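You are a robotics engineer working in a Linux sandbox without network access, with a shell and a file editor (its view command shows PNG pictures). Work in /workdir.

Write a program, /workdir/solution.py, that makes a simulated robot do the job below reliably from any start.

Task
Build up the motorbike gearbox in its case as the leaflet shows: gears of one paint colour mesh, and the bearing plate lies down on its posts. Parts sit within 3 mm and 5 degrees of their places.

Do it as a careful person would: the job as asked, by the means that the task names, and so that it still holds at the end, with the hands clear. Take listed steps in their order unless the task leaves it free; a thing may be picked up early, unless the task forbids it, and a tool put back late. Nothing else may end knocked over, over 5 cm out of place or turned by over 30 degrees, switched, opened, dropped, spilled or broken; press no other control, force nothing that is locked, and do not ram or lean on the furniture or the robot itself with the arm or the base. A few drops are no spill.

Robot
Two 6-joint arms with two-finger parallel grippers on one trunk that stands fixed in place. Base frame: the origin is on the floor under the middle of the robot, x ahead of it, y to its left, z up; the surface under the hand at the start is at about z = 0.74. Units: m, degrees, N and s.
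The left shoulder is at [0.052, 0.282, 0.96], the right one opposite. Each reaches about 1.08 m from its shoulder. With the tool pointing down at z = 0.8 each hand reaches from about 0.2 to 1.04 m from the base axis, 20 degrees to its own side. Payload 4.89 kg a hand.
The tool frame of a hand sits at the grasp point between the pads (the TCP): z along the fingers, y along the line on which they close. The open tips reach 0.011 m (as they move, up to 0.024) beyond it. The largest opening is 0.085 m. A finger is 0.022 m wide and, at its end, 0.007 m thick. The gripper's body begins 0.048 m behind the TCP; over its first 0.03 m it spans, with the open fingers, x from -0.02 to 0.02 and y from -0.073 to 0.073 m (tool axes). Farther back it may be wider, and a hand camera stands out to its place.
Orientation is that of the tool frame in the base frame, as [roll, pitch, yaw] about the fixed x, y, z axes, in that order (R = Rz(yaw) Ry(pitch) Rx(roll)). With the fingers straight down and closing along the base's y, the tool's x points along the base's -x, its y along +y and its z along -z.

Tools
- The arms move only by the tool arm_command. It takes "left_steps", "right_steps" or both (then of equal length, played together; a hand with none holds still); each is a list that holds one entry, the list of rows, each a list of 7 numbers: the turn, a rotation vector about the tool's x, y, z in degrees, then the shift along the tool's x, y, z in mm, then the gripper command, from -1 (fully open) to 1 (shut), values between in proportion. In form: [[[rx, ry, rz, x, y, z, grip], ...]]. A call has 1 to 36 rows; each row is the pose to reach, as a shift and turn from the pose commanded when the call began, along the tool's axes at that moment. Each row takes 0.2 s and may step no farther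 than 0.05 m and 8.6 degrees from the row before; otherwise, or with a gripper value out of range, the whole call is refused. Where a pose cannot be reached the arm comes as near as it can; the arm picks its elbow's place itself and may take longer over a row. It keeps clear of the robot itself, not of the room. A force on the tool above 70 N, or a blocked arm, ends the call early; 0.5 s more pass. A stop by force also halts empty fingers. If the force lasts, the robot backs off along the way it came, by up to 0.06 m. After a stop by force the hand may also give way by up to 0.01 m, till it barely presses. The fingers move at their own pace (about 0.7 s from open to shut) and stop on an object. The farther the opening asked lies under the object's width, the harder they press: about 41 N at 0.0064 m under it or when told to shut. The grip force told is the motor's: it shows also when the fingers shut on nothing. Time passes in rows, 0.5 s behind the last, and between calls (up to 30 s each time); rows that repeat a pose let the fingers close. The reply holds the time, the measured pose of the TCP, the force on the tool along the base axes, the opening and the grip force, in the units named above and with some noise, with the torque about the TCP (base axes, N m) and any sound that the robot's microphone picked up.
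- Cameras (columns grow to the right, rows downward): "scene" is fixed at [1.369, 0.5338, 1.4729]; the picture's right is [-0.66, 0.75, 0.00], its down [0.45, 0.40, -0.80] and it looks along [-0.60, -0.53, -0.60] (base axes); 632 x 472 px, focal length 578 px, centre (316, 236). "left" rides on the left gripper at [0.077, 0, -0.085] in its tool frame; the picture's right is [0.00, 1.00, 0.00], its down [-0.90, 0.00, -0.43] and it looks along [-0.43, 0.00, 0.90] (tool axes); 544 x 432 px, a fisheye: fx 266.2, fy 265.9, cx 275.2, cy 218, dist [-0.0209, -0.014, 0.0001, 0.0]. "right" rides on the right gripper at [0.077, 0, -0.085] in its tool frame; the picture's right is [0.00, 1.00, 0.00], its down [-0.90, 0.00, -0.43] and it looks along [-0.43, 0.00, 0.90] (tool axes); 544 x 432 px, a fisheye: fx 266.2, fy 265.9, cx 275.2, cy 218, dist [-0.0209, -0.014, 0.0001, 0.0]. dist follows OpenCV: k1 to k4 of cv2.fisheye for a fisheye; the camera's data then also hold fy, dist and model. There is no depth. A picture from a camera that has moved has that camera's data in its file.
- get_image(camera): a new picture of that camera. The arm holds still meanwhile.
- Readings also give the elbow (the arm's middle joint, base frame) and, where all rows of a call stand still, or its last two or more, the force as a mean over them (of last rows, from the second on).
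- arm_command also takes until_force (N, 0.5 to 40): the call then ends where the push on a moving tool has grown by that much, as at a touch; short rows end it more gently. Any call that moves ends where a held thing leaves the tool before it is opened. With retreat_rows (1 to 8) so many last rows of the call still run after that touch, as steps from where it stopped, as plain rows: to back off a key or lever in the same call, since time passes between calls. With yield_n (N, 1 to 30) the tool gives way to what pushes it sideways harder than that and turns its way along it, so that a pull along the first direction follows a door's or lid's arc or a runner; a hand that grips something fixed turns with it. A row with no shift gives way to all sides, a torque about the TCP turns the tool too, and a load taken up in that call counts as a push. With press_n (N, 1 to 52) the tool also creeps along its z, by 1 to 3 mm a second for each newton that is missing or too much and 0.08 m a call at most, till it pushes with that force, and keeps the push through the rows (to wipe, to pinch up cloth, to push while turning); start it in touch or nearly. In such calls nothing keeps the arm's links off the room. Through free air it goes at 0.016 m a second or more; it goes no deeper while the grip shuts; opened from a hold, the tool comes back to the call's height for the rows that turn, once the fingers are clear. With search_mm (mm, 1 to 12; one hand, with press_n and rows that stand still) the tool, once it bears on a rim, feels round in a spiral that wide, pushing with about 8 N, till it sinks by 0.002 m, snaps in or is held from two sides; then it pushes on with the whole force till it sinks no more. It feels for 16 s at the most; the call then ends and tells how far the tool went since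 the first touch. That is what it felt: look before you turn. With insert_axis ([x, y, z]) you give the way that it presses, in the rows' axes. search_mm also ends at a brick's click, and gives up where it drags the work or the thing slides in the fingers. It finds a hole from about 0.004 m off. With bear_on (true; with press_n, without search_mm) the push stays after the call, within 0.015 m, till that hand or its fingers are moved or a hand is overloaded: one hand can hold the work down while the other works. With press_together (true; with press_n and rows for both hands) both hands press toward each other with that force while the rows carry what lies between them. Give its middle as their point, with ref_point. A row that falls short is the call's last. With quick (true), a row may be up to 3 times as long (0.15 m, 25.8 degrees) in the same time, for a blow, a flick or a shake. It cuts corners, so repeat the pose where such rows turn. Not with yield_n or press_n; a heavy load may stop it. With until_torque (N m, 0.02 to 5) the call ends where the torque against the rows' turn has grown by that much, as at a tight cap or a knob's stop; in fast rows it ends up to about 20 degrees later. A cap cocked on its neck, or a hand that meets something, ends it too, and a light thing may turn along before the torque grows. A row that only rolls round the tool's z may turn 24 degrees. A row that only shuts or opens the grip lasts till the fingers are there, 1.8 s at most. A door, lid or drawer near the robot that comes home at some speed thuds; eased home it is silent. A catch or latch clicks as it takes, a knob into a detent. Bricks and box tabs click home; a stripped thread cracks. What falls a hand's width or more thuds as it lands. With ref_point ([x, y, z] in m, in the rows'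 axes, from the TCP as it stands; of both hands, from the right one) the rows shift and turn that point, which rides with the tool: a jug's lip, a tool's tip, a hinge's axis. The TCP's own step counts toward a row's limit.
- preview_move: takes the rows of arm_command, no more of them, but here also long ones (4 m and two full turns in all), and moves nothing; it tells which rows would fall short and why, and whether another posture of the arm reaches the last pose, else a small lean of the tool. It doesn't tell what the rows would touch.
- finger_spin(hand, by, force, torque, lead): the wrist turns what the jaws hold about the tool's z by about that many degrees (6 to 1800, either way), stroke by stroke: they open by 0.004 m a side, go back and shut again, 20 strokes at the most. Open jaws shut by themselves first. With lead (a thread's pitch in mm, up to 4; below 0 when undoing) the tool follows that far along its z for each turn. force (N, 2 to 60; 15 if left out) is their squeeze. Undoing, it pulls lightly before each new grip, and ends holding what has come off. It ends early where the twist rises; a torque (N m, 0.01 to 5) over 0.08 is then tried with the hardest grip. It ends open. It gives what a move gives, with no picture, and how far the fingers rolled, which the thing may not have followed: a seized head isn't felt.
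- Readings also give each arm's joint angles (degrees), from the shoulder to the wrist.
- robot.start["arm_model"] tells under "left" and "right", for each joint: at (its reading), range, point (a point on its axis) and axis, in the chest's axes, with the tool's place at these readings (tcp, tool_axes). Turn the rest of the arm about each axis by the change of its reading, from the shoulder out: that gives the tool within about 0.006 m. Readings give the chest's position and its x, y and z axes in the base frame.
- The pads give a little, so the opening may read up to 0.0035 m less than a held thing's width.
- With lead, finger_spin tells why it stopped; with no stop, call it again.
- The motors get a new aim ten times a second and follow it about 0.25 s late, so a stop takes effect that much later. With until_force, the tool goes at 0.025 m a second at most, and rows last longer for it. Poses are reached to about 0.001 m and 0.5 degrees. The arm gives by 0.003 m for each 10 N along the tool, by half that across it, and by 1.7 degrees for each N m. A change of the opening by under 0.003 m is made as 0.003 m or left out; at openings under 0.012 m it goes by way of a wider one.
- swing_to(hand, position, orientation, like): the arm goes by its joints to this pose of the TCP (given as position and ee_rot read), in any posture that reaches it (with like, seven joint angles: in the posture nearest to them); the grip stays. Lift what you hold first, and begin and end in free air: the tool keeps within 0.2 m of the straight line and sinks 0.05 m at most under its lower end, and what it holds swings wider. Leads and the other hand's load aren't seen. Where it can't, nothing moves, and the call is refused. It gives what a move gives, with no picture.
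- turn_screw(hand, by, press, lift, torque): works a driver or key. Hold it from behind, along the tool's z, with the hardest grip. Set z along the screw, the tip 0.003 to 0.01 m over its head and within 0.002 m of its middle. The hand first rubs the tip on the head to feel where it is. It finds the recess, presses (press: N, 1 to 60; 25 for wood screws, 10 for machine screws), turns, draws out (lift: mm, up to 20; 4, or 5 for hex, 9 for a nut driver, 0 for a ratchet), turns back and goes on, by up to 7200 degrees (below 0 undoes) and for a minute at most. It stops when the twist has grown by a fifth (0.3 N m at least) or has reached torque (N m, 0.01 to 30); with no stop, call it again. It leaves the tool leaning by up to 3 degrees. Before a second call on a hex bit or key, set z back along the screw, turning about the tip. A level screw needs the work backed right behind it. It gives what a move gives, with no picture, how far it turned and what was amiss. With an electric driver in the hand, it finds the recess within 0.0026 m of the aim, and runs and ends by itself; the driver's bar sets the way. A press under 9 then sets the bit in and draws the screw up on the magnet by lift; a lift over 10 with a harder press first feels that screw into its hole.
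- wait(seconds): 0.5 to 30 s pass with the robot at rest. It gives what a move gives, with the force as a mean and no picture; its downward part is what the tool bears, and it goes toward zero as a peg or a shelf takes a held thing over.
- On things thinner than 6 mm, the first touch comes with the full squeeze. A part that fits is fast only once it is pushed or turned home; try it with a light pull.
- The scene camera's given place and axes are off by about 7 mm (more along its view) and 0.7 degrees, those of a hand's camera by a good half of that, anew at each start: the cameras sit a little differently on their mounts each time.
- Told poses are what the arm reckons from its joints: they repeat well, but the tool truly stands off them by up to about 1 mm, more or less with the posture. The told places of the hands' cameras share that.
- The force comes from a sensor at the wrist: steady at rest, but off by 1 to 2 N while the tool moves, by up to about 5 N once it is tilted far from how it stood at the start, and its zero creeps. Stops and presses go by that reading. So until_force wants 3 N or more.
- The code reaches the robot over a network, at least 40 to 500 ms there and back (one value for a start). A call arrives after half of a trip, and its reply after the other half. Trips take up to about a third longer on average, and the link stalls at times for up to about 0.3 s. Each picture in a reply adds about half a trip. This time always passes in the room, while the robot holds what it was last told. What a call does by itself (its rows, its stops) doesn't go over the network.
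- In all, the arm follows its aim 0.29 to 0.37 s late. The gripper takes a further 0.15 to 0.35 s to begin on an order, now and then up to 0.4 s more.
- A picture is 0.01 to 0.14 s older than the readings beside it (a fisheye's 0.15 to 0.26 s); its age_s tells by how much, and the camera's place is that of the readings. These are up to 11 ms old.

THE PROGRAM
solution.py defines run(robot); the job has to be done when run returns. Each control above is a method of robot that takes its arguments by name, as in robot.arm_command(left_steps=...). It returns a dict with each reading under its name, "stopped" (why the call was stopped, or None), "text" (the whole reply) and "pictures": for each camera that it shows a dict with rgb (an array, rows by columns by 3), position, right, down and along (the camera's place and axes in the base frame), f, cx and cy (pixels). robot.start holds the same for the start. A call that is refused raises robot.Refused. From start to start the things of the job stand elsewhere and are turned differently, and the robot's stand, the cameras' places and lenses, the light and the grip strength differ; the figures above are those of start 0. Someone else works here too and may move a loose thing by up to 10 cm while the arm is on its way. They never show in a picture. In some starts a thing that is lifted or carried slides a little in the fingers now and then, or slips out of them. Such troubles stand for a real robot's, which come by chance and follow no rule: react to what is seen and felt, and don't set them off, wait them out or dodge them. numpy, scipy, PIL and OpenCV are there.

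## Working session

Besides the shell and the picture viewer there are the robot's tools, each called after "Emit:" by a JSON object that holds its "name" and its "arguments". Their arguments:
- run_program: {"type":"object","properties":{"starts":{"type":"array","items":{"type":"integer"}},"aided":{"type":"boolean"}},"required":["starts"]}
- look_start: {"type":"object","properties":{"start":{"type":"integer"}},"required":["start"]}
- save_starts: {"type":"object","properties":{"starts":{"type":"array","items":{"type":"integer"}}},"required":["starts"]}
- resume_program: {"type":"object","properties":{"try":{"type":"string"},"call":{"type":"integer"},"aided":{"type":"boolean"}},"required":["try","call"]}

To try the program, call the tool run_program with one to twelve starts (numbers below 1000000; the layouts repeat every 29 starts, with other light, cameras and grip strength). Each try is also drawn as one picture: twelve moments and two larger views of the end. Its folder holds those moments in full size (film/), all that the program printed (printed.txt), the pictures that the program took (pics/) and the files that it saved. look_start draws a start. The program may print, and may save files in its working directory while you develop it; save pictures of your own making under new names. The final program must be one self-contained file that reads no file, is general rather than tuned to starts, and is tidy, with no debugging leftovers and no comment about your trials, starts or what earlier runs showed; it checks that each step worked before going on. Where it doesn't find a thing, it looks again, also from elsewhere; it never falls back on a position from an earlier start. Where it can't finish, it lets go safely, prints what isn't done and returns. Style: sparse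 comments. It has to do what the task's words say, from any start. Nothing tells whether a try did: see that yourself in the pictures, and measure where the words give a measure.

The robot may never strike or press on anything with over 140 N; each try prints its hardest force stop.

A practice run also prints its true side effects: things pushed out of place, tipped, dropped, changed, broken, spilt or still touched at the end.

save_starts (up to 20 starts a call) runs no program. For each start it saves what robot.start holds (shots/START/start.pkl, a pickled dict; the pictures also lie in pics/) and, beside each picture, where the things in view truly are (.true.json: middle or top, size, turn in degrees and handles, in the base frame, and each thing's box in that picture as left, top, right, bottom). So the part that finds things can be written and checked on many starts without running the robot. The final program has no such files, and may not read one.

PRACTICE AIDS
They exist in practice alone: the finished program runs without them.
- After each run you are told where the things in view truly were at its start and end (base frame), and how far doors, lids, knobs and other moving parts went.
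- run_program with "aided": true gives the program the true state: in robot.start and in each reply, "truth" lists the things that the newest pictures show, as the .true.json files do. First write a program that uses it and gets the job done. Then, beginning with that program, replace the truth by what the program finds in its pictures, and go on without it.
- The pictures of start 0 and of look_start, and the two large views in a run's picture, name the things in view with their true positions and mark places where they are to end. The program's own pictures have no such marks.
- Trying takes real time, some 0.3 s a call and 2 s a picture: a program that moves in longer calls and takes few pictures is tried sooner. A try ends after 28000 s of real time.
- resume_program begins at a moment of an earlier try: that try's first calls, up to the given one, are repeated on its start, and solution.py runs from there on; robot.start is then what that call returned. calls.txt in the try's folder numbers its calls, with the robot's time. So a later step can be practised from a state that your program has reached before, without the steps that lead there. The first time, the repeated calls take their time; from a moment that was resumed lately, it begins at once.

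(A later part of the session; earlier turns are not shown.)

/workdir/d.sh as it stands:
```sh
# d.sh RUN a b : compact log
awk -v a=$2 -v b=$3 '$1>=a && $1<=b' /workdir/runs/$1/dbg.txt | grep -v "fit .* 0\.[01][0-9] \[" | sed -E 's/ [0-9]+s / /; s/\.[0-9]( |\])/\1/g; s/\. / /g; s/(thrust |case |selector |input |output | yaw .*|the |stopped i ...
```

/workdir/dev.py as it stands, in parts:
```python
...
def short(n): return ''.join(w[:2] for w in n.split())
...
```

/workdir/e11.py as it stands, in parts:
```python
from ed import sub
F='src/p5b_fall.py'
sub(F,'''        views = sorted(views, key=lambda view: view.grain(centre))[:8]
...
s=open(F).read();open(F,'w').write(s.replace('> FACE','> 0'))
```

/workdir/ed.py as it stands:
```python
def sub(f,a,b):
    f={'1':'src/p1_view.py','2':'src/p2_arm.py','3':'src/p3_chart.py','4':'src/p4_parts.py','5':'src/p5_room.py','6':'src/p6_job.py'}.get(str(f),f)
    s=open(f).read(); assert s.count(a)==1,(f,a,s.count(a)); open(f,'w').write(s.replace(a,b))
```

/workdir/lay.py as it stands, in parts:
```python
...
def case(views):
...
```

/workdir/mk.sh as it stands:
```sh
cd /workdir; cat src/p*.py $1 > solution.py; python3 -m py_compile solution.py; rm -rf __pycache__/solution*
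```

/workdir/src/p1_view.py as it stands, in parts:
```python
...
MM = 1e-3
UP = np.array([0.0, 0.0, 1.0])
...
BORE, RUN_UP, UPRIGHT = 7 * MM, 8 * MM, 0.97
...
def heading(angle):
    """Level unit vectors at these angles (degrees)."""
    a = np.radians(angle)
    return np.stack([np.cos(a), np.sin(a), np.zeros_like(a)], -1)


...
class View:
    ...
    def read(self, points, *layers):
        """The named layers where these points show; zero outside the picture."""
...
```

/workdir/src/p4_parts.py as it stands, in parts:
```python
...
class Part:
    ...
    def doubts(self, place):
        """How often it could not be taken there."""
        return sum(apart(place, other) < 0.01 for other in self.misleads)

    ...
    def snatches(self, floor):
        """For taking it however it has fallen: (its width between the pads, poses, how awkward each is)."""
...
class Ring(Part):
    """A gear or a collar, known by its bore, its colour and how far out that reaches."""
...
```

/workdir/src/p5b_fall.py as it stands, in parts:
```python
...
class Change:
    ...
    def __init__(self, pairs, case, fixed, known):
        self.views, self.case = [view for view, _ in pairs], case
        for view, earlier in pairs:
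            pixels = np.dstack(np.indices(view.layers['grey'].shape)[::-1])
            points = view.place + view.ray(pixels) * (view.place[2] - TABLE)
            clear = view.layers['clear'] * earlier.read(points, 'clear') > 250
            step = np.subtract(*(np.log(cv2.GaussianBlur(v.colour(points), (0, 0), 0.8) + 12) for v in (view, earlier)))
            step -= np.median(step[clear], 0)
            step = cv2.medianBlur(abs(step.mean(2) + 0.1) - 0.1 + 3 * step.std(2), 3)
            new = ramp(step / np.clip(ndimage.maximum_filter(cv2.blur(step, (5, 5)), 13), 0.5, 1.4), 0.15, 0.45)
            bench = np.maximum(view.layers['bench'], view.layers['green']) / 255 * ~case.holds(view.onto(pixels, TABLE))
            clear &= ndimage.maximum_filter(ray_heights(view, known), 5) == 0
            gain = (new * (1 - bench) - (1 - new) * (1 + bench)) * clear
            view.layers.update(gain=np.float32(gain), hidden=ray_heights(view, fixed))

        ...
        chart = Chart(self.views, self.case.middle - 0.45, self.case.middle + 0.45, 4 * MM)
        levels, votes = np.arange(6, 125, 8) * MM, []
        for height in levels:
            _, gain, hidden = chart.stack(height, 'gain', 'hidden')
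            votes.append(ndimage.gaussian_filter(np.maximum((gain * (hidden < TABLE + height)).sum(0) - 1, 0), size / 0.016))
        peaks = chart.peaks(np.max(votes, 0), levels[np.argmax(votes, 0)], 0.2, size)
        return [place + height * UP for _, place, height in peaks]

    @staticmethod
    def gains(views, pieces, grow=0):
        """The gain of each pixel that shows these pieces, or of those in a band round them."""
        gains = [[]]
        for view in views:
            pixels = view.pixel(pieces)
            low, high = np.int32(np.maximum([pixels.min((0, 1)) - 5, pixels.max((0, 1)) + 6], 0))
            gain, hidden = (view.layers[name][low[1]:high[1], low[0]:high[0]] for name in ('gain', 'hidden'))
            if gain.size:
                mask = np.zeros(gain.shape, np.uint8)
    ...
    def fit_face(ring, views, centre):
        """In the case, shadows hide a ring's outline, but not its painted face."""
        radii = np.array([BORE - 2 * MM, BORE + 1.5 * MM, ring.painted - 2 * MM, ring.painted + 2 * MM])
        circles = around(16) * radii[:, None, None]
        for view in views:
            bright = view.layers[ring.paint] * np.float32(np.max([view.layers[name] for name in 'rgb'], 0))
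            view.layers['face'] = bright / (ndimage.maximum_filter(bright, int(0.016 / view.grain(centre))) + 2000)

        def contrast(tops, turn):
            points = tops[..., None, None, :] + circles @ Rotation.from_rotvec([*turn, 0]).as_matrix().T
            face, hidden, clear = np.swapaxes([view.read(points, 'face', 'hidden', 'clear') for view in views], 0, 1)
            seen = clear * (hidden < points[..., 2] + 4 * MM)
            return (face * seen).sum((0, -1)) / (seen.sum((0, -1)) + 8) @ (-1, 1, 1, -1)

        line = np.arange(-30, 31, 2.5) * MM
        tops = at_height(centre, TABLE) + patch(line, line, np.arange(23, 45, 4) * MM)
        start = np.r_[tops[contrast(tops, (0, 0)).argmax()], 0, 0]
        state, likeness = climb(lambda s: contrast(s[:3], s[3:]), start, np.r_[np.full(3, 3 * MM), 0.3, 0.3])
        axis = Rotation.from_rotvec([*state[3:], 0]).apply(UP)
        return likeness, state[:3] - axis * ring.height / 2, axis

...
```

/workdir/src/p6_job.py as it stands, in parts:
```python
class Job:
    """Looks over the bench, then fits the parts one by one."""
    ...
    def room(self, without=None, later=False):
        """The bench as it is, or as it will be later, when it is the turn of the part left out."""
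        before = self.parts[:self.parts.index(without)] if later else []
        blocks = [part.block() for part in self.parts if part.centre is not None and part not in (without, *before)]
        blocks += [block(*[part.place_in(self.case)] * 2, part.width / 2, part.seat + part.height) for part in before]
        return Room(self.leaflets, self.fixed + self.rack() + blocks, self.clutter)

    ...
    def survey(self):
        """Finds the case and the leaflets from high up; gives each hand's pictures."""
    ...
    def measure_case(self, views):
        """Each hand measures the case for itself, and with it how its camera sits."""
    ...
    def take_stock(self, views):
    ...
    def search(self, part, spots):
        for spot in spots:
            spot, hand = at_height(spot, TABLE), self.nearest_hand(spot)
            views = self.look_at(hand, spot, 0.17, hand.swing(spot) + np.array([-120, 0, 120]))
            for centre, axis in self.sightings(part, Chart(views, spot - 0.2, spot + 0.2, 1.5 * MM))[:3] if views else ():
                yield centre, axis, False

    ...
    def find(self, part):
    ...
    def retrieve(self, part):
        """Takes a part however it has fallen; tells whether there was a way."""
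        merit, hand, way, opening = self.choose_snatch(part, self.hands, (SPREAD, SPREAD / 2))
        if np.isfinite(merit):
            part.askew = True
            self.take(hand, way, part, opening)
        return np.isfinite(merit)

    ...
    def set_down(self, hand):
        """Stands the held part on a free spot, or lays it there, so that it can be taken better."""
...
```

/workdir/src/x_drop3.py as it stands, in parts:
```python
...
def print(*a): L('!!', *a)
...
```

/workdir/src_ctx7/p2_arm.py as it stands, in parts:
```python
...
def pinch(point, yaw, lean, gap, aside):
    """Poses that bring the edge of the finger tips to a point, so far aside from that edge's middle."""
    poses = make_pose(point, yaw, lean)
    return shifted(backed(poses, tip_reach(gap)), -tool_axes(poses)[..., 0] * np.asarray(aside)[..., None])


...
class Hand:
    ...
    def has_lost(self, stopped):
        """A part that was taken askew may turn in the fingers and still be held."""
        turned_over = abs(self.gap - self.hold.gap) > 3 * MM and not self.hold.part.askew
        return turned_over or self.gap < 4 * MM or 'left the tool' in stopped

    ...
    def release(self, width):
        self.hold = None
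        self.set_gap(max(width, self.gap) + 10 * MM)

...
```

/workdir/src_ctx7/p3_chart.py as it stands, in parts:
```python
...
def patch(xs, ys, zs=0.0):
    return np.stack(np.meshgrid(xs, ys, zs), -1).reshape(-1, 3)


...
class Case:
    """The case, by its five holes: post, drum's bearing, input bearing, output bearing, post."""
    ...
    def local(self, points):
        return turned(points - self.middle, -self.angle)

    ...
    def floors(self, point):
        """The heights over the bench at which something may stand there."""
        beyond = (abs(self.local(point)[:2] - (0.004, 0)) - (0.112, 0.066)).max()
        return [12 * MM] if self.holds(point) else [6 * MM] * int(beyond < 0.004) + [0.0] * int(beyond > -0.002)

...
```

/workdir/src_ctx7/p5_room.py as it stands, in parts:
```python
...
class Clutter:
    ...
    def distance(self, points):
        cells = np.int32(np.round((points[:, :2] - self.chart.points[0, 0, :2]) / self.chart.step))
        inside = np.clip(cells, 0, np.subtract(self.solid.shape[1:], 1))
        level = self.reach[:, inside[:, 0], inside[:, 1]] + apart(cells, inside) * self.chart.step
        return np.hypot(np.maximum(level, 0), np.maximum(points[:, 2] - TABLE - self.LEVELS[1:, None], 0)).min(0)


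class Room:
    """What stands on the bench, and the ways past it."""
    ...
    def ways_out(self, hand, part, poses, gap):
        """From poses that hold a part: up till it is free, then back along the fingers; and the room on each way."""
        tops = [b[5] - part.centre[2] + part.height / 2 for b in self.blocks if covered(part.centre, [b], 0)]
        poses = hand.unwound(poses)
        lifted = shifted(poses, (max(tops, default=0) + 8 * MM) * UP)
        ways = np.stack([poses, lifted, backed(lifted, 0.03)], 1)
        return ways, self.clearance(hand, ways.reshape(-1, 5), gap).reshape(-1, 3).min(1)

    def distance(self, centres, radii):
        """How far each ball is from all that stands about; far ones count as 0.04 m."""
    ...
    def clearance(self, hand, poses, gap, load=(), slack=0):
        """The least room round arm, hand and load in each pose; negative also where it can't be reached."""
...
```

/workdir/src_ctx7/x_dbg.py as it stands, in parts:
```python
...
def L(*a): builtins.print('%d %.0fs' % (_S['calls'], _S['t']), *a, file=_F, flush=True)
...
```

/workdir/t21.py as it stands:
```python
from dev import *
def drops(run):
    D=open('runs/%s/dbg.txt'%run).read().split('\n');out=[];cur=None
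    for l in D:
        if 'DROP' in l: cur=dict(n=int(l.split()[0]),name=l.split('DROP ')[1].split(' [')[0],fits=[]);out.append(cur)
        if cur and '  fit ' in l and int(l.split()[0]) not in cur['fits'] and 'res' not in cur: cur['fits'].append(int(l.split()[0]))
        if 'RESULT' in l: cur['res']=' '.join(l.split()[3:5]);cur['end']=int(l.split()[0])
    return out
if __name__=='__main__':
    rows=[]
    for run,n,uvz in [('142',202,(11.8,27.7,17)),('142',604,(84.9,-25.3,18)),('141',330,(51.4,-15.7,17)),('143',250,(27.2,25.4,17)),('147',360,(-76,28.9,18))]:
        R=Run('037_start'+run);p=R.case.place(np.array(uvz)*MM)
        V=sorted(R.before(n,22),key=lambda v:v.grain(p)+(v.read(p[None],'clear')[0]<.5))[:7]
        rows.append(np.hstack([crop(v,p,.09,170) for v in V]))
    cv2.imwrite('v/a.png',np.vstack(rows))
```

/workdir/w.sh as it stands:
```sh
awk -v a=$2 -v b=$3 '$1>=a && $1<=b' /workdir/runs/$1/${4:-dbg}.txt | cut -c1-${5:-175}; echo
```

Emit:
{"name": "run_program", "arguments": {"starts": [141,142,143,145,146,147,151], "aided": true}}

```text
start 141: the program ran to its end; ended at 2509 s after 1030 calls; force stops 0; side effects: none; picture: runs/038_start141/film.png
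truly, at the start (base frame, m): input shaft middle [0.775, 0.079, 0.795], turned 92.0 degrees; output shaft middle [0.83, 0.081, 0.795], turned 92.0 degrees; selector drum middle [0.785, 0.154, 0.789], turned -118.0 degrees; first input gear middle [0.795, -0.229, 0.746], turned -28.0 degrees; first output gear middle [0.742, -0.306, 0.746], turned -149.0 degrees; second input gear middle [0.935, -0.104, 0.746], turned 135.0 degrees; second output gear middle [0.619, -0.198, 0.746], turned 101.0 degrees; third input gear middle [0.649, 0.002, 0.746], turned -119.0 degrees; third output gear middle [0.965, 0.004, 0.746], turned 79.0 degrees; fourth input gear middle [0.886, -0.342, 0.746], turned 150.0 degrees; fourth output gear middle [0.862, -0.248, 0.746], turned -160.0 degrees; thrust collar middle [0.989, 0.151, 0.745], turned -48.0 degrees; case dowel middle [0.679, -0.112, 0.753], turned -96.0 degrees; thrust collar middle [0.642, 0.132, 0.745], turned 79.0 degrees; case dowel middle [0.706, 0.186, 0.753], turned 174.0 degrees; bearing plate middle [0.887, 0.253, 0.745], turned 75.0 degrees
truly, at the end (base frame, m):

start 142: the program ran to its end; ended at 2564 s after 1236 calls; force stops 0; side effects: none; picture: runs/038_start142/film.png
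truly, at the start (base frame, m): input shaft middle [0.776, -0.052, 0.795], turned -93.0 degrees; output shaft middle [0.721, -0.049, 0.795], turned -93.0 degrees; selector drum middle [0.872, -0.127, 0.789], turned -159.0 degrees; first input gear middle [0.474, 0.15, 0.746], turned -153.0 degrees; first output gear middle [0.472, 0.333, 0.746], turned 5.0 degrees; second input gear middle [0.765, 0.322, 0.746], turned 80.0 degrees; second output gear middle [0.847, 0.289, 0.746], turned -89.0 degrees; third input gear middle [0.794, 0.019, 0.746], turned -6.0 degrees; third output gear middle [0.639, 0.302, 0.746], turned -55.0 degrees; fourth input gear middle [0.806, 0.083, 0.746], turned 168.0 degrees; fourth output gear middle [0.83, 0.173, 0.746], turned 129.0 degrees; thrust collar middle [0.567, 0.034, 0.745], turned 153.0 degrees; case dowel middle [0.774, 0.166, 0.753], turned -175.0 degrees; thrust collar middle [0.571, 0.136, 0.745], turned 43.0 degrees; case dowel middle [0.751, 0.059, 0.759], turned -54.0 degrees; bearing plate middle [0.659, -0.187, 0.745], turned 65.0 degrees
truly, at the end (base frame, m): input shaft middle [0.695, 0.128, 0.801], turned 11.0 degrees; output shaft middle [0.574, 0.062, 0.789], turned -43.0 degrees; selector drum middle [0.872, -0.127, 0.789], turned -159.0 degrees; first input gear middle [0.498, 0.198, 0.746], turned -155.0 degrees; first output gear middle [0.472, 0.333, 0.746], turned 5.0 degrees; second input gear middle [0.669, 0.192, 0.758], turned 14.0 degrees; second output gear middle [0.847, 0.289, 0.746], turned -89.0 degrees; third input gear middle [0.514, 0.032, 0.746], turned 145.0 degrees; third output gear middle [0.639, 0.302, 0.746], turned -55.0 degrees; fourth input gear middle [0.806, 0.083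, 0.746], turned 168.0 degrees; fourth output gear middle [0.83, 0.173, 0.746], turned 129.0 degrees; thrust collar middle [0.576, 0.122, 0.745], turned 75.0 degrees; case dowel middle [0.671, 0.108, 0.757], turned -74.0 degrees; thrust collar middle [0.574, 0.182, 0.745], turned 39.0 degrees; case dowel middle [0.515, -0.029, 0.753], turned -54.0 degrees; bearing plate middle [0.659, -0.187, 0.745], turned 65.0 degrees

start 143: the program ran to its end; ended at 2167 s after 1093 calls; force stops 1, the hardest at 70 N; side effects: none; picture: runs/038_start143/film.png
truly, at the start (base frame, m): input shaft middle [0.625, 0.165, 0.795], turned 91.0 degrees; output shaft middle [0.68, 0.166, 0.795], turned 91.0 degrees; selector drum middle [0.604, 0.079, 0.789], turned -26.0 degrees; first input gear middle [0.859, 0.025, 0.746], turned -93.0 degrees; first output gear middle [0.678, -0.236, 0.746], turned -66.0 degrees; second input gear middle [0.582, -0.119, 0.746], turned 43.0 degrees; second output gear middle [0.494, -0.245, 0.746], turned 110.0 degrees; third input gear middle [0.583, -0.011, 0.746], turned -109.0 degrees; third output gear middle [0.99, -0.135, 0.746], turned 3.0 degrees; fourth input gear middle [0.588, -0.222, 0.746], turned -32.0 degrees; fourth output gear middle [0.827, -0.197, 0.746], turned -77.0 degrees; thrust collar middle [1.012, -0.238, 0.745], turned 54.0 degrees; case dowel middle [0.874, -0.024, 0.753], turned -116.0 degrees; thrust collar middle [0.839, -0.101, 0.745], turned -100.0 degrees; case dowel middle [0.812, -0.032, 0.753], turned -18.0 degrees; bearing plate middle [0.671, 0.303, 0.745], turned -131.0 degrees
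truly, at the end (base frame, m):

start 145: the program ran to its end; ended at 2531 s after 1237 calls; force stops 0; side effects: none; picture: runs/038_start145/film.png
truly, at the start (base frame, m): input shaft middle [0.61, 0.133, 0.795], turned 82.0 degrees; output shaft middle [0.664, 0.125, 0.795], turned 82.0 degrees; selector drum middle [0.921, 0.174, 0.789], turned -124.0 degrees; first input gear middle [0.545, -0.251, 0.746], turned -178.0 degrees; first output gear middle [0.925, -0.139, 0.746], turned 167.0 degrees; second input gear middle [0.697, -0.306, 0.746], turned 141.0 degrees; second output gear middle [0.588, -0.018, 0.746], turned -135.0 degrees; third input gear middle [0.476, -0.354, 0.746], turned -78.0 degrees; third output gear middle [0.58, -0.141, 0.746], turned 57.0 degrees; fourth input gear middle [0.879, 0.021, 0.746], turned 153.0 degrees; fourth output gear middle [0.754, -0.227, 0.746], turned 151.0 degrees; thrust collar middle [0.777, -0.027, 0.745], turned -24.0 degrees; case dowel middle [0.865, -0.056, 0.753], turned 180.0 degrees; thrust collar middle [0.802, -0.088, 0.745], turned -178.0 degrees; case dowel middle [0.784, -0.143, 0.753], turned -119.0 degrees; bearing plate middle [0.782, 0.272, 0.745], turned 20.0 degrees
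truly, at the end (base frame, m):

start 146: the program ran to its end; ended at 2363 s after 1168 calls; force stops 0; side effects: none; picture: runs/038_start146/film.png
truly, at the start (base frame, m): input shaft middle [0.783, -0.182, 0.795], turned -79.0 degrees; output shaft middle [0.729, -0.192, 0.795], turned -79.0 degrees; selector drum middle [0.75, -0.328, 0.789], turned 114.0 degrees; first input gear middle [0.501, -0.102, 0.746], turned 35.0 degrees; first output gear middle [0.563, 0.152, 0.746], turned 174.0 degrees; second input gear middle [0.536, -0.039, 0.746], turned -58.0 degrees; second output gear middle [0.879, 0.022, 0.746], turned 42.0 degrees; third input gear middle [0.868, 0.276, 0.746], turned 128.0 degrees; third output gear middle [0.614, -0.057, 0.746], turned -164.0 degrees; fourth input gear middle [0.74, 0.25, 0.746], turned -44.0 degrees; fourth output gear middle [0.527, 0.262, 0.746], turned 34.0 degrees; thrust collar middle [0.863, -0.177, 0.745], turned -70.0 degrees; case dowel middle [0.558, -0.291, 0.753], turned -124.0 degrees; thrust collar middle [0.872, -0.051, 0.745], turned 146.0 degrees; case dowel middle [0.619, 0.044, 0.753], turned -25.0 degrees; bearing plate middle [0.781, -0.265, 0.745], turned 6.0 degrees
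truly, at the end (base frame, m): input shaft middle [0.741, -0.011, 0.801], turned 36.0 degrees; output shaft middle [0.746, -0.052, 0.801], turned -85.0 degrees; selector drum middle [0.75, -0.328, 0.789], turned 114.0 degrees; first input gear middle [0.702, 0.023, 0.766], turned -87.0 degrees; first output gear middle [0.745, -0.052, 0.783], turned 176.0 degrees; second input gear middle [0.536, -0.039, 0.746], turned -58.0 degrees; second output gear middle [0.879, 0.022, 0.746], turned 42.0 degrees; third input gear middle [0.622, 0.131, 0.746], turned -13.0 degrees; third output gear middle [0.614, -0.057, 0.746], turned -164.0 degrees; fourth input gear middle [0.74, 0.25, 0.746], turned -44.0 degrees; fourth output gear middle [0.527, 0.262, 0.746], turned 34.0 degrees; thrust collar middle [0.754, -0.08, 0.757], turned -147.0 degrees; case dowel middle [0.558, -0.291, 0.753], turned -124.0 degrees; thrust collar middle [0.769, -0.015, 0.757], turned -170.0 degrees; case dowel middle [0.619, 0.044, 0.753], turned -25.0 degrees; bearing plate middle [0.781, -0.265, 0.745], turned 6.0 degrees

start 147: the program ran to its end; ended at 2938 s after 1355 calls; force stops 0; side effects: none; picture: runs/038_start147/film.png
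truly, at the start (base frame, m): input shaft middle [0.691, 0.037, 0.795], turned 88.0 degrees; output shaft middle [0.746, 0.034, 0.795], turned 88.0 degrees; selector drum middle [0.924, -0.06, 0.789], turned -129.0 degrees; first input gear middle [0.954, -0.215, 0.746], turned -31.0 degrees; first output gear middle [0.727, -0.42, 0.746], turned -5.0 degrees; second input gear middle [0.765, -0.327, 0.746], turned -162.0 degrees; second output gear middle [0.632, -0.407, 0.746], turned 71.0 degrees; third input gear middle [0.673, -0.335, 0.746], turned -117.0 degrees; third output gear middle [0.907, -0.438, 0.746], turned -128.0 degrees; fourth input gear middle [0.655, -0.15, 0.746], turned 143.0 degrees; fourth output gear middle [0.653, -0.244, 0.746], turned 119.0 degrees; thrust collar middle [0.899, -0.255, 0.745], turned -134.0 degrees; case dowel middle [0.71, -0.142, 0.753], turned -58.0 degrees; thrust collar middle [0.719, -0.272, 0.745], turned -17.0 degrees; case dowel middle [0.657, -0.081, 0.753], turned -11.0 degrees; bearing plate middle [0.823, 0.174, 0.745], turned 152.0 degrees
truly, at the end (base frame, m): input shaft middle [0.788, -0.16, 0.801], turned -3.0 degrees; output shaft middle [0.791, -0.119, 0.801], turned 73.0 degrees; selector drum middle [0.924, -0.06, 0.789], turned -129.0 degrees; first input gear middle [0.788, -0.16, 0.783], turned 98.0 degrees; first output gear middle [0.791, -0.119, 0.783], turned -50.0 degrees; second input gear middle [0.759, -0.334, 0.746], turned 157.0 degrees; second output gear middle [0.791, -0.119, 0.795], turned 131.0 degrees; third input gear middle [0.767, -0.086, 0.758], turned -145.0 degrees; third output gear middle [0.907, -0.438, 0.746], turned -128.0 degrees; fourth input gear middle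 [0.655, -0.15, 0.746], turned 143.0 degrees; fourth output gear middle [0.653, -0.244, 0.746], turned 119.0 degrees; thrust collar middle [0.639, -0.335, 0.745], turned -102.0 degrees; case dowel middle [0.71, -0.142, 0.753], turned -58.0 degrees; thrust collar middle [0.7, -0.305, 0.745], turned -42.0 degrees; case dowel middle [0.777, -0.057, 0.757], turned 90.0 degrees; bearing plate middle [0.823, 0.174, 0.745], turned 152.0 degrees

start 151: the program ran to its end; ended at 2145 s after 1045 calls; force stops 0; side effects: gb third output on the floor; picture: runs/038_start151/film.png
truly, at the start (base frame, m): input shaft middle [0.632, 0.097, 0.795], turned 91.0 degrees; output shaft middle [0.687, 0.098, 0.795], turned 91.0 degrees; selector drum middle [0.579, 0.025, 0.789], turned -154.0 degrees; first input gear middle [0.948, -0.153, 0.746], turned 136.0 degrees; first output gear middle [0.766, -0.337, 0.746], turned -78.0 degrees; second input gear middle [0.871, -0.161, 0.746], turned 142.0 degrees; second output gear middle [0.58, -0.222, 0.746], turned 77.0 degrees; third input gear middle [0.642, -0.324, 0.746], turned -44.0 degrees; third output gear middle [0.891, -0.232, 0.746], turned -66.0 degrees; fourth input gear middle [0.605, -0.136, 0.746], turned 21.0 degrees; fourth output gear middle [0.988, -0.248, 0.746], turned 8.0 degrees; thrust collar middle [0.789, -0.249, 0.745], turned 35.0 degrees; case dowel middle [0.691, 0.153, 0.753], turned -161.0 degrees; thrust collar middle [0.856, -0.034, 0.745], turned 107.0 degrees; case dowel middle [0.63, -0.036, 0.753], turned -42.0 degrees; bearing plate middle [0.628, 0.25, 0.745], turned 88.0 degrees
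truly, at the end (base frame, m): input shaft middle [0.726, -0.079, 0.801], turned 15.0 degrees; output shaft middle [0.845, -0.013, 0.789], turned 96.0 degrees; selector drum middle [0.576, 0.018, 0.789], turned -149.0 degrees; first input gear middle [1.001, -0.03, 0.746], turned 148.0 degrees; first output gear middle [0.728, 0.197, 0.746], turned 17.0 degrees; second input gear middle [0.487, 0.194, 0.746], turned -52.0 degrees; second output gear middle [0.636, -0.252, 0.746], turned 134.0 degrees; third input gear middle [0.617, -0.173, 0.746], turned -37.0 degrees; fourth input gear middle [0.846, -0.074, 0.746], turned 137.0 degrees; fourth output gear middle [0.725, -0.254, 0.746], turned 5.0 degrees; thrust collar middle [0.546, 0.197, 0.745], turned 52.0 degrees; case dowel middle [0.706, 0.012, 0.757], turned -41.0 degrees; thrust collar middle [0.574, -0.043, 0.745], turned -180.0 degrees; case dowel middle [0.578, 0.136, 0.745], turned -40.0 degrees; bearing plate middle [0.628, 0.25, 0.745], turned 88.0 degrees; hub leaflet middle [0.449, -0.665, 0.873], turned 91.0 degrees
```

```bash
cd /workdir; cat > t28.py <<'E'
from t21 import *
import re
for d in sorted(glob.glob('runs/'+sys.argv[1]+'*')):
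    run=d[5:];D=open(d+'/dbg.txt').read().split('\n');m=re.search(r'\[([^\]]*)\] ([-\d.]+)$',[l for l in D if 'stock' in l][0]);C=Case(np.array(m[1].split(),float)*MM,float(m[2]));s=None
    for l in D:
        if 'DROP' in l: s='%s %s %s'%(run[-3:],l.split()[0],short(l.split('DROP ')[1].split(' [')[0]));best=None;last=None
        if not s: continue
        if '  fit ' in l:
            m=re.search(r' (-?\d\.\d\d) \[([^\]]*)\] (\[[^\]]*\])',l);c=(float(m[1]),C.local(np.array(m[2].split(),float)*MM)*1e3,np.degrees(np.arccos(min(eval(m[3])[2],1))))
            if not best or c[0]>best[0]: best=c
            continue
        for k,v in {'did not get':'miss','met some':'met','dragged':'drag','cannot get':'cannot','took':'took','slipped':'slip','no free':'NOFREE','fell short':'SHORT','RESULT':'='+' '.join(l.split()[3:4])}.items():
            if k in l:
                if best and (last is None or np.linalg.norm(best[1]-last)>3): s+=' (%.2f %.0f,%.0f,%.0f %.0f)'%(best[0],*best[1],best[2]);last=best[1]
                best=None;s+=' '+v
        if 'RESULT' in l: print(s);s=None
E
python3 t28.py 038; grep -h "passed its" runs/038_start143/all.txt | cut -c1-200
```

```text
141 155 thco (0.94 -5,-34,17 0) took =OK
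141 230 whinge (0.62 87,-1,40 8) met met (0.60 84,-1,38 0) cannot (0.61 86,1,38 8) cannot (0.64 85,-1,41 0) cannot (0.63 84,-1,38 0) cannot (0.67 42,-8,21 14) cannot (0.63 36,-11,20 34) =MISSING
141 608 reinge (1.14 -50,35,27 31) took =OK
141 683 cado (0.36 89,15,25 41) took =OK
141 762 cado (0.76 123,148,22 43) took =OK
141 836 blouge =OK
141 856 yeouge (1.34 -37,-38,34 8) took =OK
141 942 blinge (1.00 -12,38,28 32) took =OK
141 1017 sedr =OK
142 134 thco (1.17 -46,32,17 0) took =OK
142 206 thco (0.98 61,-32,16 0) took =OK
142 276 yeinge (1.15 -72,-31,23 28) miss (1.22 -74,-29,18 0) drag drag drag drag drag (1.23 -77,-28,18 0) drag (1.18 -71,-29,18 0) drag =NO
142 682 oush (0.82 -23,34,60 0) took =OK
142 751 reinge (1.19 52,32,25 24) took =OK
142 840 cado (0.65 19,-17,17 89) drag (0.64 17,-20,17 88) drag (0.60 -76,-201,6 84) met met drag (0.63 16,-23,17 89) met met drag =NO
143 186 reinge (1.16 -29,-28,24 22) took =OK
143 260 yeinge (0.84 62,23,17 0) drag (1.02 68,23,17 0) drag drag drag (1.11 72,24,18 0) drag met (1.02 75,26,17 0) drag (1.11 70,29,18 0) met =NO
143 662 thco (1.04 -26,29,16 0) took =OK
143 734 cado =OK
143 784 blouge (0.97 -0,-28,30 42) slip slip (0.88 6,-35,27 30) miss (0.97 -2,-37,27 31) miss (1.06 -12,-37,27 30) miss (1.25 -25,-33,26 24) took =OK
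145 164 yeinge (0.92 78,27,19 11) drag (0.91 73,29,18 8) met drag (0.96 80,29,18 8) drag (0.90 74,28,19 11) miss (0.96 75,25,18 11) drag (1.05 72,28,19 8) met met =NO
145 562 thco (0.47 20,35,21 14) drag (0.74 20,32,17 0) cannot met drag met met =MISSING
145 898 whinge (0.72 -73,-27,18 0) drag (0.71 -68,-27,18 0) cannot miss (0.71 41,-5,22 0) cannot (0.69 -66,-28,18 0) drag (0.75 39,-4,21 11) drag (0.75 -40,-31,18 0) took =OK
146 147 whinge (0.69 44,-4,21 8) cannot (0.68 43,2,21 8) cannot (0.77 45,-1,21 8) cannot met miss miss (0.89 -61,4,20 34) cannot (0.82 43,-2,21 14) drag =NO
146 520 reinge (0.63 -43,22,34 72) took =OK
146 590 thco (0.64 7,26,16 0) drag drag drag met drag (0.73 3,27,16 0) drag met met =NO
146 994 thco (0.61 67,3,16 0) cannot cannot cannot (0.49 66,5,13 20) =MISSING
147 215 yeinge (1.01 -37,24,28 46) miss (1.15 -32,27,18 0) took =OK
147 338 reinge (0.51 67,20,32 83) drag (0.99 80,28,24 22) met miss drag miss (0.99 83,28,24 22) miss drag (0.93 74,28,24 22) met =NO
147 737 thco (1.14 -61,31,16 8) took =OK
147 810 thco (0.95 -26,20,16 0) drag (1.03 -24,24,16 0) drag (1.13 -45,33,16 8) took =OK
147 980 cado (0.48 99,17,19 82) cannot cannot cannot drag drag drag (0.69 97,18,22 68) drag met =NO
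151 148 thco (0.99 66,-27,17 0) took =OK
151 219 reinge =OK
151 239 thco (1.06 -32,29,17 0) took =OK
151 311 yeinge (0.92 51,27,27 40) took =OK
151 384 oush (0.79 -20,-29,60 0) took =OK
151 458 cado (0.60 -25,32,17 88) took =OK
151 553 blinge (1.26 -62,35,34 11) took =OK
151 627 reouge (1.10 -40,-24,31 38) slip SHORT slip (0.00 81,9,34 66) =MISSING
151 797 whouge (0.65 8,-37,34 8) miss (0.60 2,-44,29 18) took =OK
151 918 yeouge (1.26 -29,-33,35 11) drag took =OK
985 l 1 [0. 0. 0. 0. 0. 0. 1.] -> [748.5 -10.2 802.8] [-179.9, 0.2, 163.1] [0.2, -0.4, 5.2] 0.0 stopped in row 1 (left hand): the force on the tool passed its limit at 70 N (the readings are from afte
```

```bash
cd /workdir && sh w.sh 038_start143 982 986 all 200; python3 - <<'E'
from ed import sub
sub(4,'''    def snatches(self, floor):
''','''    def snatches(self, floor, spread):
''')
sub(4,'''    def slide(self, view, centre, axis):
        top = centre + self.height / 2 * UP
''','''    def snatches(self, floor, spread):
        """Where there is little room, it is taken by its wall, with the corner of one finger in the bore."""
        yield from super().snatches(floor, spread)
        yaw, lean, side = patch(np.arange(0, 360, 10), (-45, -35, 35, 45), (1, -1)).T
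        wall, ways = self.width / 2 - BORE + MM, heading(yaw + 90 * side)
        points = self.centre + self.axis * self.height / 2 - 5 * MM * UP + ways * (3.5 * MM + (wall + spread) / 2)
        if self.axis[2] > 0.85:
            yield wall, pinch(points, yaw, lean, wall, 11 * MM * np.sign(lean)), 1 + spread / (3 * MM) + 5 * abs(ways @ self.axis)

    def slide(self, view, centre, axis):
        top = centre + self.height / 2 * UP
''')
sub(6,'''        snatches = part.snatches(self.case.floors(part.centre)[-1])
        for (width, poses, awkward), hand, spread in itertools.product(snatches, hands, spreads):
            ways, free = room.ways_out(hand, part, poses, width + spread)
            free = np.minimum(free, room.clearance(hand, ways[:, 0], width - 2 * MM))
            merit = (np.minimum(free, 3 * MM) + spread / 3) / MM - awkward + 0.3 * len(part.misleads) * random.random()
            merit[free < -(2.5 + 0.3 * part.doubts(part.centre)) * MM] = -np.inf
            options.append((merit.max(), hand, ways[merit.argmax()], width + spread))
''','''        for hand, spread in itertools.product(hands, spreads):
            for width, poses, awkward in part.snatches(self.case.floors(part.centre)[-1], spread):
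                ways, free = room.ways_out(hand, part, poses, width + spread)
                free = np.minimum(free, room.clearance(hand, ways[:, 0], width - 2 * MM))
                merit = (np.minimum(free, 3 * MM) + spread / 3) / MM - awkward + 0.3 * len(part.misleads) * random.random()
                merit[free < -(2.5 + 0.3 * part.doubts(part.centre)) * MM] = -np.inf
                options.append((merit.max(), hand, ways[merit.argmax()], width + spread))
''')
sub(6,"hand.gap > 6 * MM if part.askew","hand.gap > 4.5 * MM if part.askew")
E
cat > src/x_bore.py <<'E'

def print(*a): L('!!', *a)
_sn = Ring.snatches
Ring.snatches = lambda s, *a: list(_sn(s, *a))[-1:]
def _build(s):
    views = s.survey(); s.measure_case(views); s.take_stock(sum(views.values(), []))
    for k in (10, 3, 5, 11, 7, 9, 4):
        p = s.parts[k]
        try:
            s.find(p); L('TEST', p.name)
            if s.retrieve(p): s.set_down(s.hand); L('DONE'); s.find(p)
        except Trouble as t: L('!!', t); p.askew = False; s.find(p)
Job.build = _build
E
sh mk.sh "src/x_dbg.py src/x_bore.py"
```

```text
982 l 22 [ -11.7   -4.7 -137.1    2.5    4.1  -69.8   -0.3] -> [770.   10.6 970.5] [-179.9, 10.0, 159.9] [0.4, 0.1, -1.2] 0.0541 
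983 l 5 [ -0.4  10.   -3.8  37.8 -26.5 135.4  -0.3] -> [747.7  -9.4 830.5] [179.8, 0.1, 163.6] [0.1, 0.6, -0.5] 0.0541 
984 l 8 [ 0.2  0.1 -0.1 -0.3 -0.5 37.8 -0.3] until_force=5.0 -> [748.6 -10.2 792.4] [-179.8, -0.3, 163.6] [0.5, 0.4, -0.5] 0.0541 
985 l 1 [0. 0. 0. 0. 0. 0. 1.] -> [748.5 -10.2 802.8] [-179.9, 0.2, 163.1] [0.2, -0.4, 5.2] 0.0 stopped in row 1 (left hand): the force on the tool passed its limit at 70 N (the readings are from afte
986 l 1 [ 0.   0.   0.   0.   0.   0.  -0.3] -> [748.2 -10.  802.5] [-179.8, 0.2, 163.0] [0.1, 0.6, -0.7] 0.0529 
```

Emit:
{"name": "run_program", "arguments": {"starts": [142,146], "aided": true}}

```text
start 142: the program ran to its end; ended at 467 s after 231 calls; force stops 0; side effects: none; picture: runs/039_start142/film.png
truly, at the start (base frame, m): input shaft middle [0.776, -0.052, 0.795], turned -93.0 degrees; output shaft middle [0.721, -0.049, 0.795], turned -93.0 degrees; selector drum middle [0.872, -0.127, 0.789], turned -159.0 degrees; first input gear middle [0.474, 0.15, 0.746], turned -153.0 degrees; first output gear middle [0.472, 0.333, 0.746], turned 5.0 degrees; second input gear middle [0.765, 0.322, 0.746], turned 80.0 degrees; second output gear middle [0.847, 0.289, 0.746], turned -89.0 degrees; third input gear middle [0.794, 0.019, 0.746], turned -6.0 degrees; third output gear middle [0.639, 0.302, 0.746], turned -55.0 degrees; fourth input gear middle [0.806, 0.083, 0.746], turned 168.0 degrees; fourth output gear middle [0.83, 0.173, 0.746], turned 129.0 degrees; thrust collar middle [0.567, 0.034, 0.745], turned 153.0 degrees; case dowel middle [0.774, 0.166, 0.753], turned -175.0 degrees; thrust collar middle [0.571, 0.136, 0.745], turned 43.0 degrees; case dowel middle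 [0.751, 0.059, 0.759], turned -54.0 degrees; bearing plate middle [0.659, -0.187, 0.745], turned 65.0 degrees
truly, at the end (base frame, m): input shaft middle [0.776, -0.052, 0.795], turned -93.0 degrees; output shaft middle [0.721, -0.049, 0.795], turned -93.0 degrees; selector drum middle [0.872, -0.127, 0.789], turned -159.0 degrees; first input gear middle [0.517, 0.16, 0.746], turned -145.0 degrees; first output gear middle [0.472, 0.333, 0.746], turned 5.0 degrees; second input gear middle [0.733, 0.28, 0.746], turned 78.0 degrees; second output gear middle [0.839, 0.293, 0.746], turned -81.0 degrees; third input gear middle [0.595, 0.196, 0.746], turned -5.0 degrees; third output gear middle [0.639, 0.302, 0.746], turned -55.0 degrees; fourth input gear middle [0.806, 0.083, 0.746], turned 168.0 degrees; fourth output gear middle [0.871, 0.179, 0.746], turned 159.0 degrees; thrust collar middle [0.569, 0.038, 0.745], turned 166.0 degrees; case dowel middle [0.774, 0.166, 0.753], turned -175.0 degrees; thrust collar middle [0.577, 0.13, 0.745], turned 42.0 degrees; case dowel middle [0.751, 0.059, 0.759], turned -54.0 degrees; bearing plate middle [0.659, -0.187, 0.745], turned 65.0 degrees

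start 146: the program ran to its end; ended at 500 s after 238 calls; force stops 0; side effects: none; picture: runs/039_start146/film.png
truly, at the start (base frame, m): input shaft middle [0.783, -0.182, 0.795], turned -79.0 degrees; output shaft middle [0.729, -0.192, 0.795], turned -79.0 degrees; selector drum middle [0.75, -0.328, 0.789], turned 114.0 degrees; first input gear middle [0.501, -0.102, 0.746], turned 35.0 degrees; first output gear middle [0.563, 0.152, 0.746], turned 174.0 degrees; second input gear middle [0.536, -0.039, 0.746], turned -58.0 degrees; second output gear middle [0.879, 0.022, 0.746], turned 42.0 degrees; third input gear middle [0.868, 0.276, 0.746], turned 128.0 degrees; third output gear middle [0.614, -0.057, 0.746], turned -164.0 degrees; fourth input gear middle [0.74, 0.25, 0.746], turned -44.0 degrees; fourth output gear middle [0.527, 0.262, 0.746], turned 34.0 degrees; thrust collar middle [0.863, -0.177, 0.745], turned -70.0 degrees; case dowel middle [0.558, -0.291, 0.753], turned -124.0 degrees; thrust collar middle [0.872, -0.051, 0.745], turned 146.0 degrees; case dowel middle [0.619, 0.044, 0.753], turned -25.0 degrees; bearing plate middle [0.781, -0.265, 0.745], turned 6.0 degrees
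truly, at the end (base frame, m): input shaft middle [0.783, -0.182, 0.795], turned -79.0 degrees; output shaft middle [0.729, -0.192, 0.795], turned -79.0 degrees; selector drum middle [0.75, -0.328, 0.789], turned 114.0 degrees; first input gear middle [0.505, -0.01, 0.746], turned 35.0 degrees; first output gear middle [0.563, 0.152, 0.746], turned 174.0 degrees; second input gear middle [0.566, -0.012, 0.746], turned -53.0 degrees; second output gear middle [0.888, 0.039, 0.746], turned 54.0 degrees; third input gear middle [0.686, 0.166, 0.746], turned 132.0 degrees; third output gear middle [0.614, -0.057, 0.746], turned -164.0 degrees; fourth input gear middle [0.74, 0.25, 0.746], turned -44.0 degrees; fourth output gear middle [0.566, 0.257, 0.746], turned 34.0 degrees; thrust collar middle [0.882, -0.105, 0.745], turned -68.0 degrees; case dowel middle [0.558, -0.291, 0.753], turned -124.0 degrees; thrust collar middle [0.87, -0.048, 0.745], turned 144.0 degrees; case dowel middle [0.619, 0.044, 0.753], turned -25.0 degrees; bearing plate middle [0.781, -0.265, 0.745], turned 6.0 degrees
```

```bash
cd /workdir; for s in 142 146; do sh d.sh 039_start$s 60 300 100 | grep -E "TEST|took|!!|DONE" | sed 's/hold.*//' | tr '\n' ';' | sed 's/[0-9]* TEST/\n/g'; done; echo; sh w.sh 039_start142 72 84 all 170
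```

```text
 collar;75 !! fingers did not get collar;
 white gear;88 took left [483 163 771 0 -45 ] gap 6 ;92 DONE;
 yellow gear;111 took left [768 340 771 20 -45 ] gap 5 ;115 DONE;
 collar;135 took left [580 148 769 0 -45 ] gap 4 ;140 DONE;
 red gear;162 took left [787 37 771 50 -45 ] gap 8 ;169 DONE;
 blue gear;189 took left [822 191 771 50 -45 ] gap 9 ;193 DONE;
 yellow gear;213 took left [835 306 771 60 -45 ] gap 14 ;218 DONE;231 !! Not fitted: shaft, shaft, white gear, white gear, yellow gear, yellow gear, red gear, red gea;
 collar;76 took left [ 851 -168 769 90 -45 ] gap 5 ;80 DONE;
 white gear;101 took left [510 -88 771 -0 -45 ] gap 6 ;105 DONE;
 yellow gear;125 took left [545 -23 771 0 -45 ] gap 10 ;129 DONE;
 collar;153 !! fingers did not get collar;
 red gear;170 took left [885 285 771 90 -45 ] gap 7 ;174 DONE;
 blue gear;194 took left [536 278 771 -0 -45 ] gap 9 ;200 DONE;
 yellow gear;219 took left [863 37 771 70 -45 ] gap 15 ;225 DONE;238 !! Not fitted: shaft, shaft, white gear, white gear, yellow gear, yellow gear, red gear, red gea;
72 l 9 [-0.2 -0.1 -0.1 -5.8  0.6 35.8  0.6] until_force=5.0 -> [572.8  49.1 770.6] [179.7, -45.2, -159.7] [-0.3, -0.7, 0.9] 0.0178 
73 l 1 [0. 0. 0. 0. 0. 0. 1.] -> [572.7  49.1 770.6] [179.6, -44.7, -159.6] [-0.1, -0.6, 1.3] 0.0038 
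74 l 1 [0.  0.  0.  0.  0.  0.  0.6] -> [572.7  49.1 770.6] [179.6, -44.7, -159.6] [0.0, -0.3, 1.0] 0.0178 
75 l 5 [  0.1   0.3   0.3   5.4   0.1 -35.8   0.6] -> [593.1  56.6 800.1] [-179.6, -45.1, -160.2] [0.3, -0.8, 0.7] 0.0178 
76 l 18 [-31.6 -37.2  75.5  33.  -12.4  12.1   0.6] -> [566.9  34.5 814.8] [180.0, -0.2, 120.0] [0.4, -0.1, 0.3] 0.0178 
77 l 1 [ 0.  0.  0.  0.  0.  0. -1.] -> [567.   34.5 814.8] [-180.0, -0.2, 120.1] [0.4, -0.3, 0.2] 0.0847 
79 l 13 [  0.1  -0.2 -79.9  -0.6   0.1  -0.2  -1. ] -> [567.3  34.  814.8] [-179.9, 0.0, -160.4] [0.1, -0.1, 0.1] 0.0847 
81 l 5 [ -0.1  -0.   -0.4  49.  141.2  -1.4  -1. ] -> [473.7 149.9 816.1] [-179.8, 0.0, -159.9] [0.4, -0.2, -0.1] 0.0847 
83 l 1 [0.  0.  0.  0.  0.  0.  0.5] -> [473.7 149.8 816.1] [-179.9, -0.1, -159.9] [0.3, -0.6, 0.2] 0.0203 
84 l 9 [ -8.   44.4  19.  -33.9   2.6  15.    0.5] -> [504.3 164.3 801.6] [180.0, -45.0, -179.9] [0.2, -1.1, 1.0] 0.0203 
```

```bash
cd /workdir && python3 - <<'E'
from ed import sub
sub(6,"hand.gap > 4.5 * MM if part.askew","hand.gap > 2.5 * MM if part.askew")
sub(2,"self.gap < 4 * MM or","self.gap < 2 * MM or")
F='src/p5b_fall.py'
sub(F,"self.views, self.case = [view for view, _ in pairs], case","self.views, self.case, self.room = [view for view, _ in pairs], case, Room([], fixed + known, None)")
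sub(F,'''    @staticmethod
    def fit_face(ring, views, centre):''','''    def fit_face(self, ring, views, centre):''')
sub(F,"tops[contrast(tops, (0, 0)).argmax()]","tops[np.argmax(contrast(tops, (0, 0)) * (self.room.distance(tops, 0) > 0))]")
E
sh d.sh 038_start151 627 770 | grep -v inspect | head -14; grep -n "left the tool\|heard" runs/038_start151/all.txt | cut -c1-330 | tail -4; OMP_NUM_THREADS=1 timeout 570 python3 t27.py 7 3 5 10
```

```text
627 DROP red gear [-19 -27 0 ]
677 fit red gear 1.10 [ 750 -112 771] [0.58, 0.23, 0.79] true[-0 0 -0] tilt 140
684 {'until_force': 25} [ 757 -115 807] [1.1, 1.4, 13] 0 2 (right hand): held thing left tool; commanded pose is now measured one
684 !! red gear slipped out of fingers
685 {} [ 756 -116 877] [-0.6, 0.6, 0] 0 3 (right hand): held thing left tool; commanded pose is now measured one
685 !! right arm fell short of its aim (3 (right hand): held thing left tool; commanded pose is now measured one)
726 fit red gear 1.09 [ 750 -111 771] [0.6, 0.16, 0.79] true[ 0 -0 -0] tilt 141
733 {'until_force': 25} [ 755 -105 803] [1.6, 23.3, 7] 0.0119 2 (right hand): held thing left tool; commanded pose is now measured
733 !! red gear slipped out of fingers
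474:685 r 17 [  -2.2  -14.6    6.3  443.4  -67.3 -170.1    1. ] -> [ 756.3 -116.7  877.7] [179.8, -14.6, -173.4] [-0.6, 0.6, 0.2] 0.0 stopped in row 3 (right hand): the held thing left the tool; the commanded pose is now the measured one
504:733 r 2 [-0.1  0.1 -0.   3.7  0.3 -6.1  1. ] until_force=25 -> [ 755.  -105.7  803.5] [179.0, -29.8, 179.6] [1.6, 23.3, 7.4] 0.0119 stopped in row 2 (right hand): the held thing left the tool; the commanded pose is now the measured one
506:735 r 1 [ 0.  0.  0.  0.  0.  0. -1.] -> [ 383.1 -226.7 1085.5] [-178.6, 0.0, -179.0] [-0.1, 0.8, 0.4] 0.0853  heard: thud, thud
507:737 r 8 [  -1.4   -0.1    0.9 -240.   142.3   -3.    -1. ] -> [ 621.2  -81.2 1084.3] [180.0, -0.1, 180.0] [-0.3, 0.9, 0.2] 0.0853  heard: thud, thud, thud
L3 whinge 53,28 > 85,28 OK(1 free 1.3 l-35) 7s | L8 whinge 54,-27 > 86,-27 OK(1 free 2.1 l-45) 14s | L13 whinge -31,-31 OK(2 free -0.4 l15) 2s | L18 whinge 63,-19 > 74,-28 OK(0 free -1.3 l0) 11s | L23 whinge -43,-31 OK(6 free 1.7 l0) 2s | L28 whinge -65,-30 OK(3 free 1.1 l0) 2s | L4 whinge -62,30 OK(5 free 1.9 l15) 2s | L5 yeinge 18,30 > -14,30 OK(1 free -2.3 l15) 8s | L10 yeinge -76,28 OK(2 free 3.1 l-35) 2s | L15 yeinge 62,-25 OK(-3 free -2.4 l45) 2s | L20 yeinge 81,-29 OK(-3 free 3.9 l-45) 2s | L25 yeinge 74,29 OK(-2 free -1.2 l-35) 2s | L1 yeinge -34,29 OK(4 free 0.7 l0) 2s | L6 yeinge 62,-25 > 76,-25 OK(-1 free -0.1 l-35) 10s | L10 thco 10,-26 NODRAG 4s | L15 thco -54,30 OK(5 free 2.2 l15) 2s | L20 thco -54,-32 OK(6 free 2.8 l-15) 2s | L25 thco -49,-30 OK(3 free 0.0 l-15) 2s | L1 thco 28,28 NODRAG 4s | L6 thco 89,-28 OK(-0 free 0.9 l-35) 2s | L11 thco -33,-22 > -30,-28 > -62,-28 OK(2 free -1.0 l-15) 20s
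```

```bash
cd /workdir && python3 - <<'E'
from ed import sub
sub(2,'''            part, self.hold = self.hold.part, None
            part.last_seen = self.position
''','''            part = self.hold.part
            part.last_seen = self.position
            self.release(self.hold.gap)
''')
E
sh mk.sh "src/x_dbg.py src/x_drop3.py"
```

```text
(no output)
```

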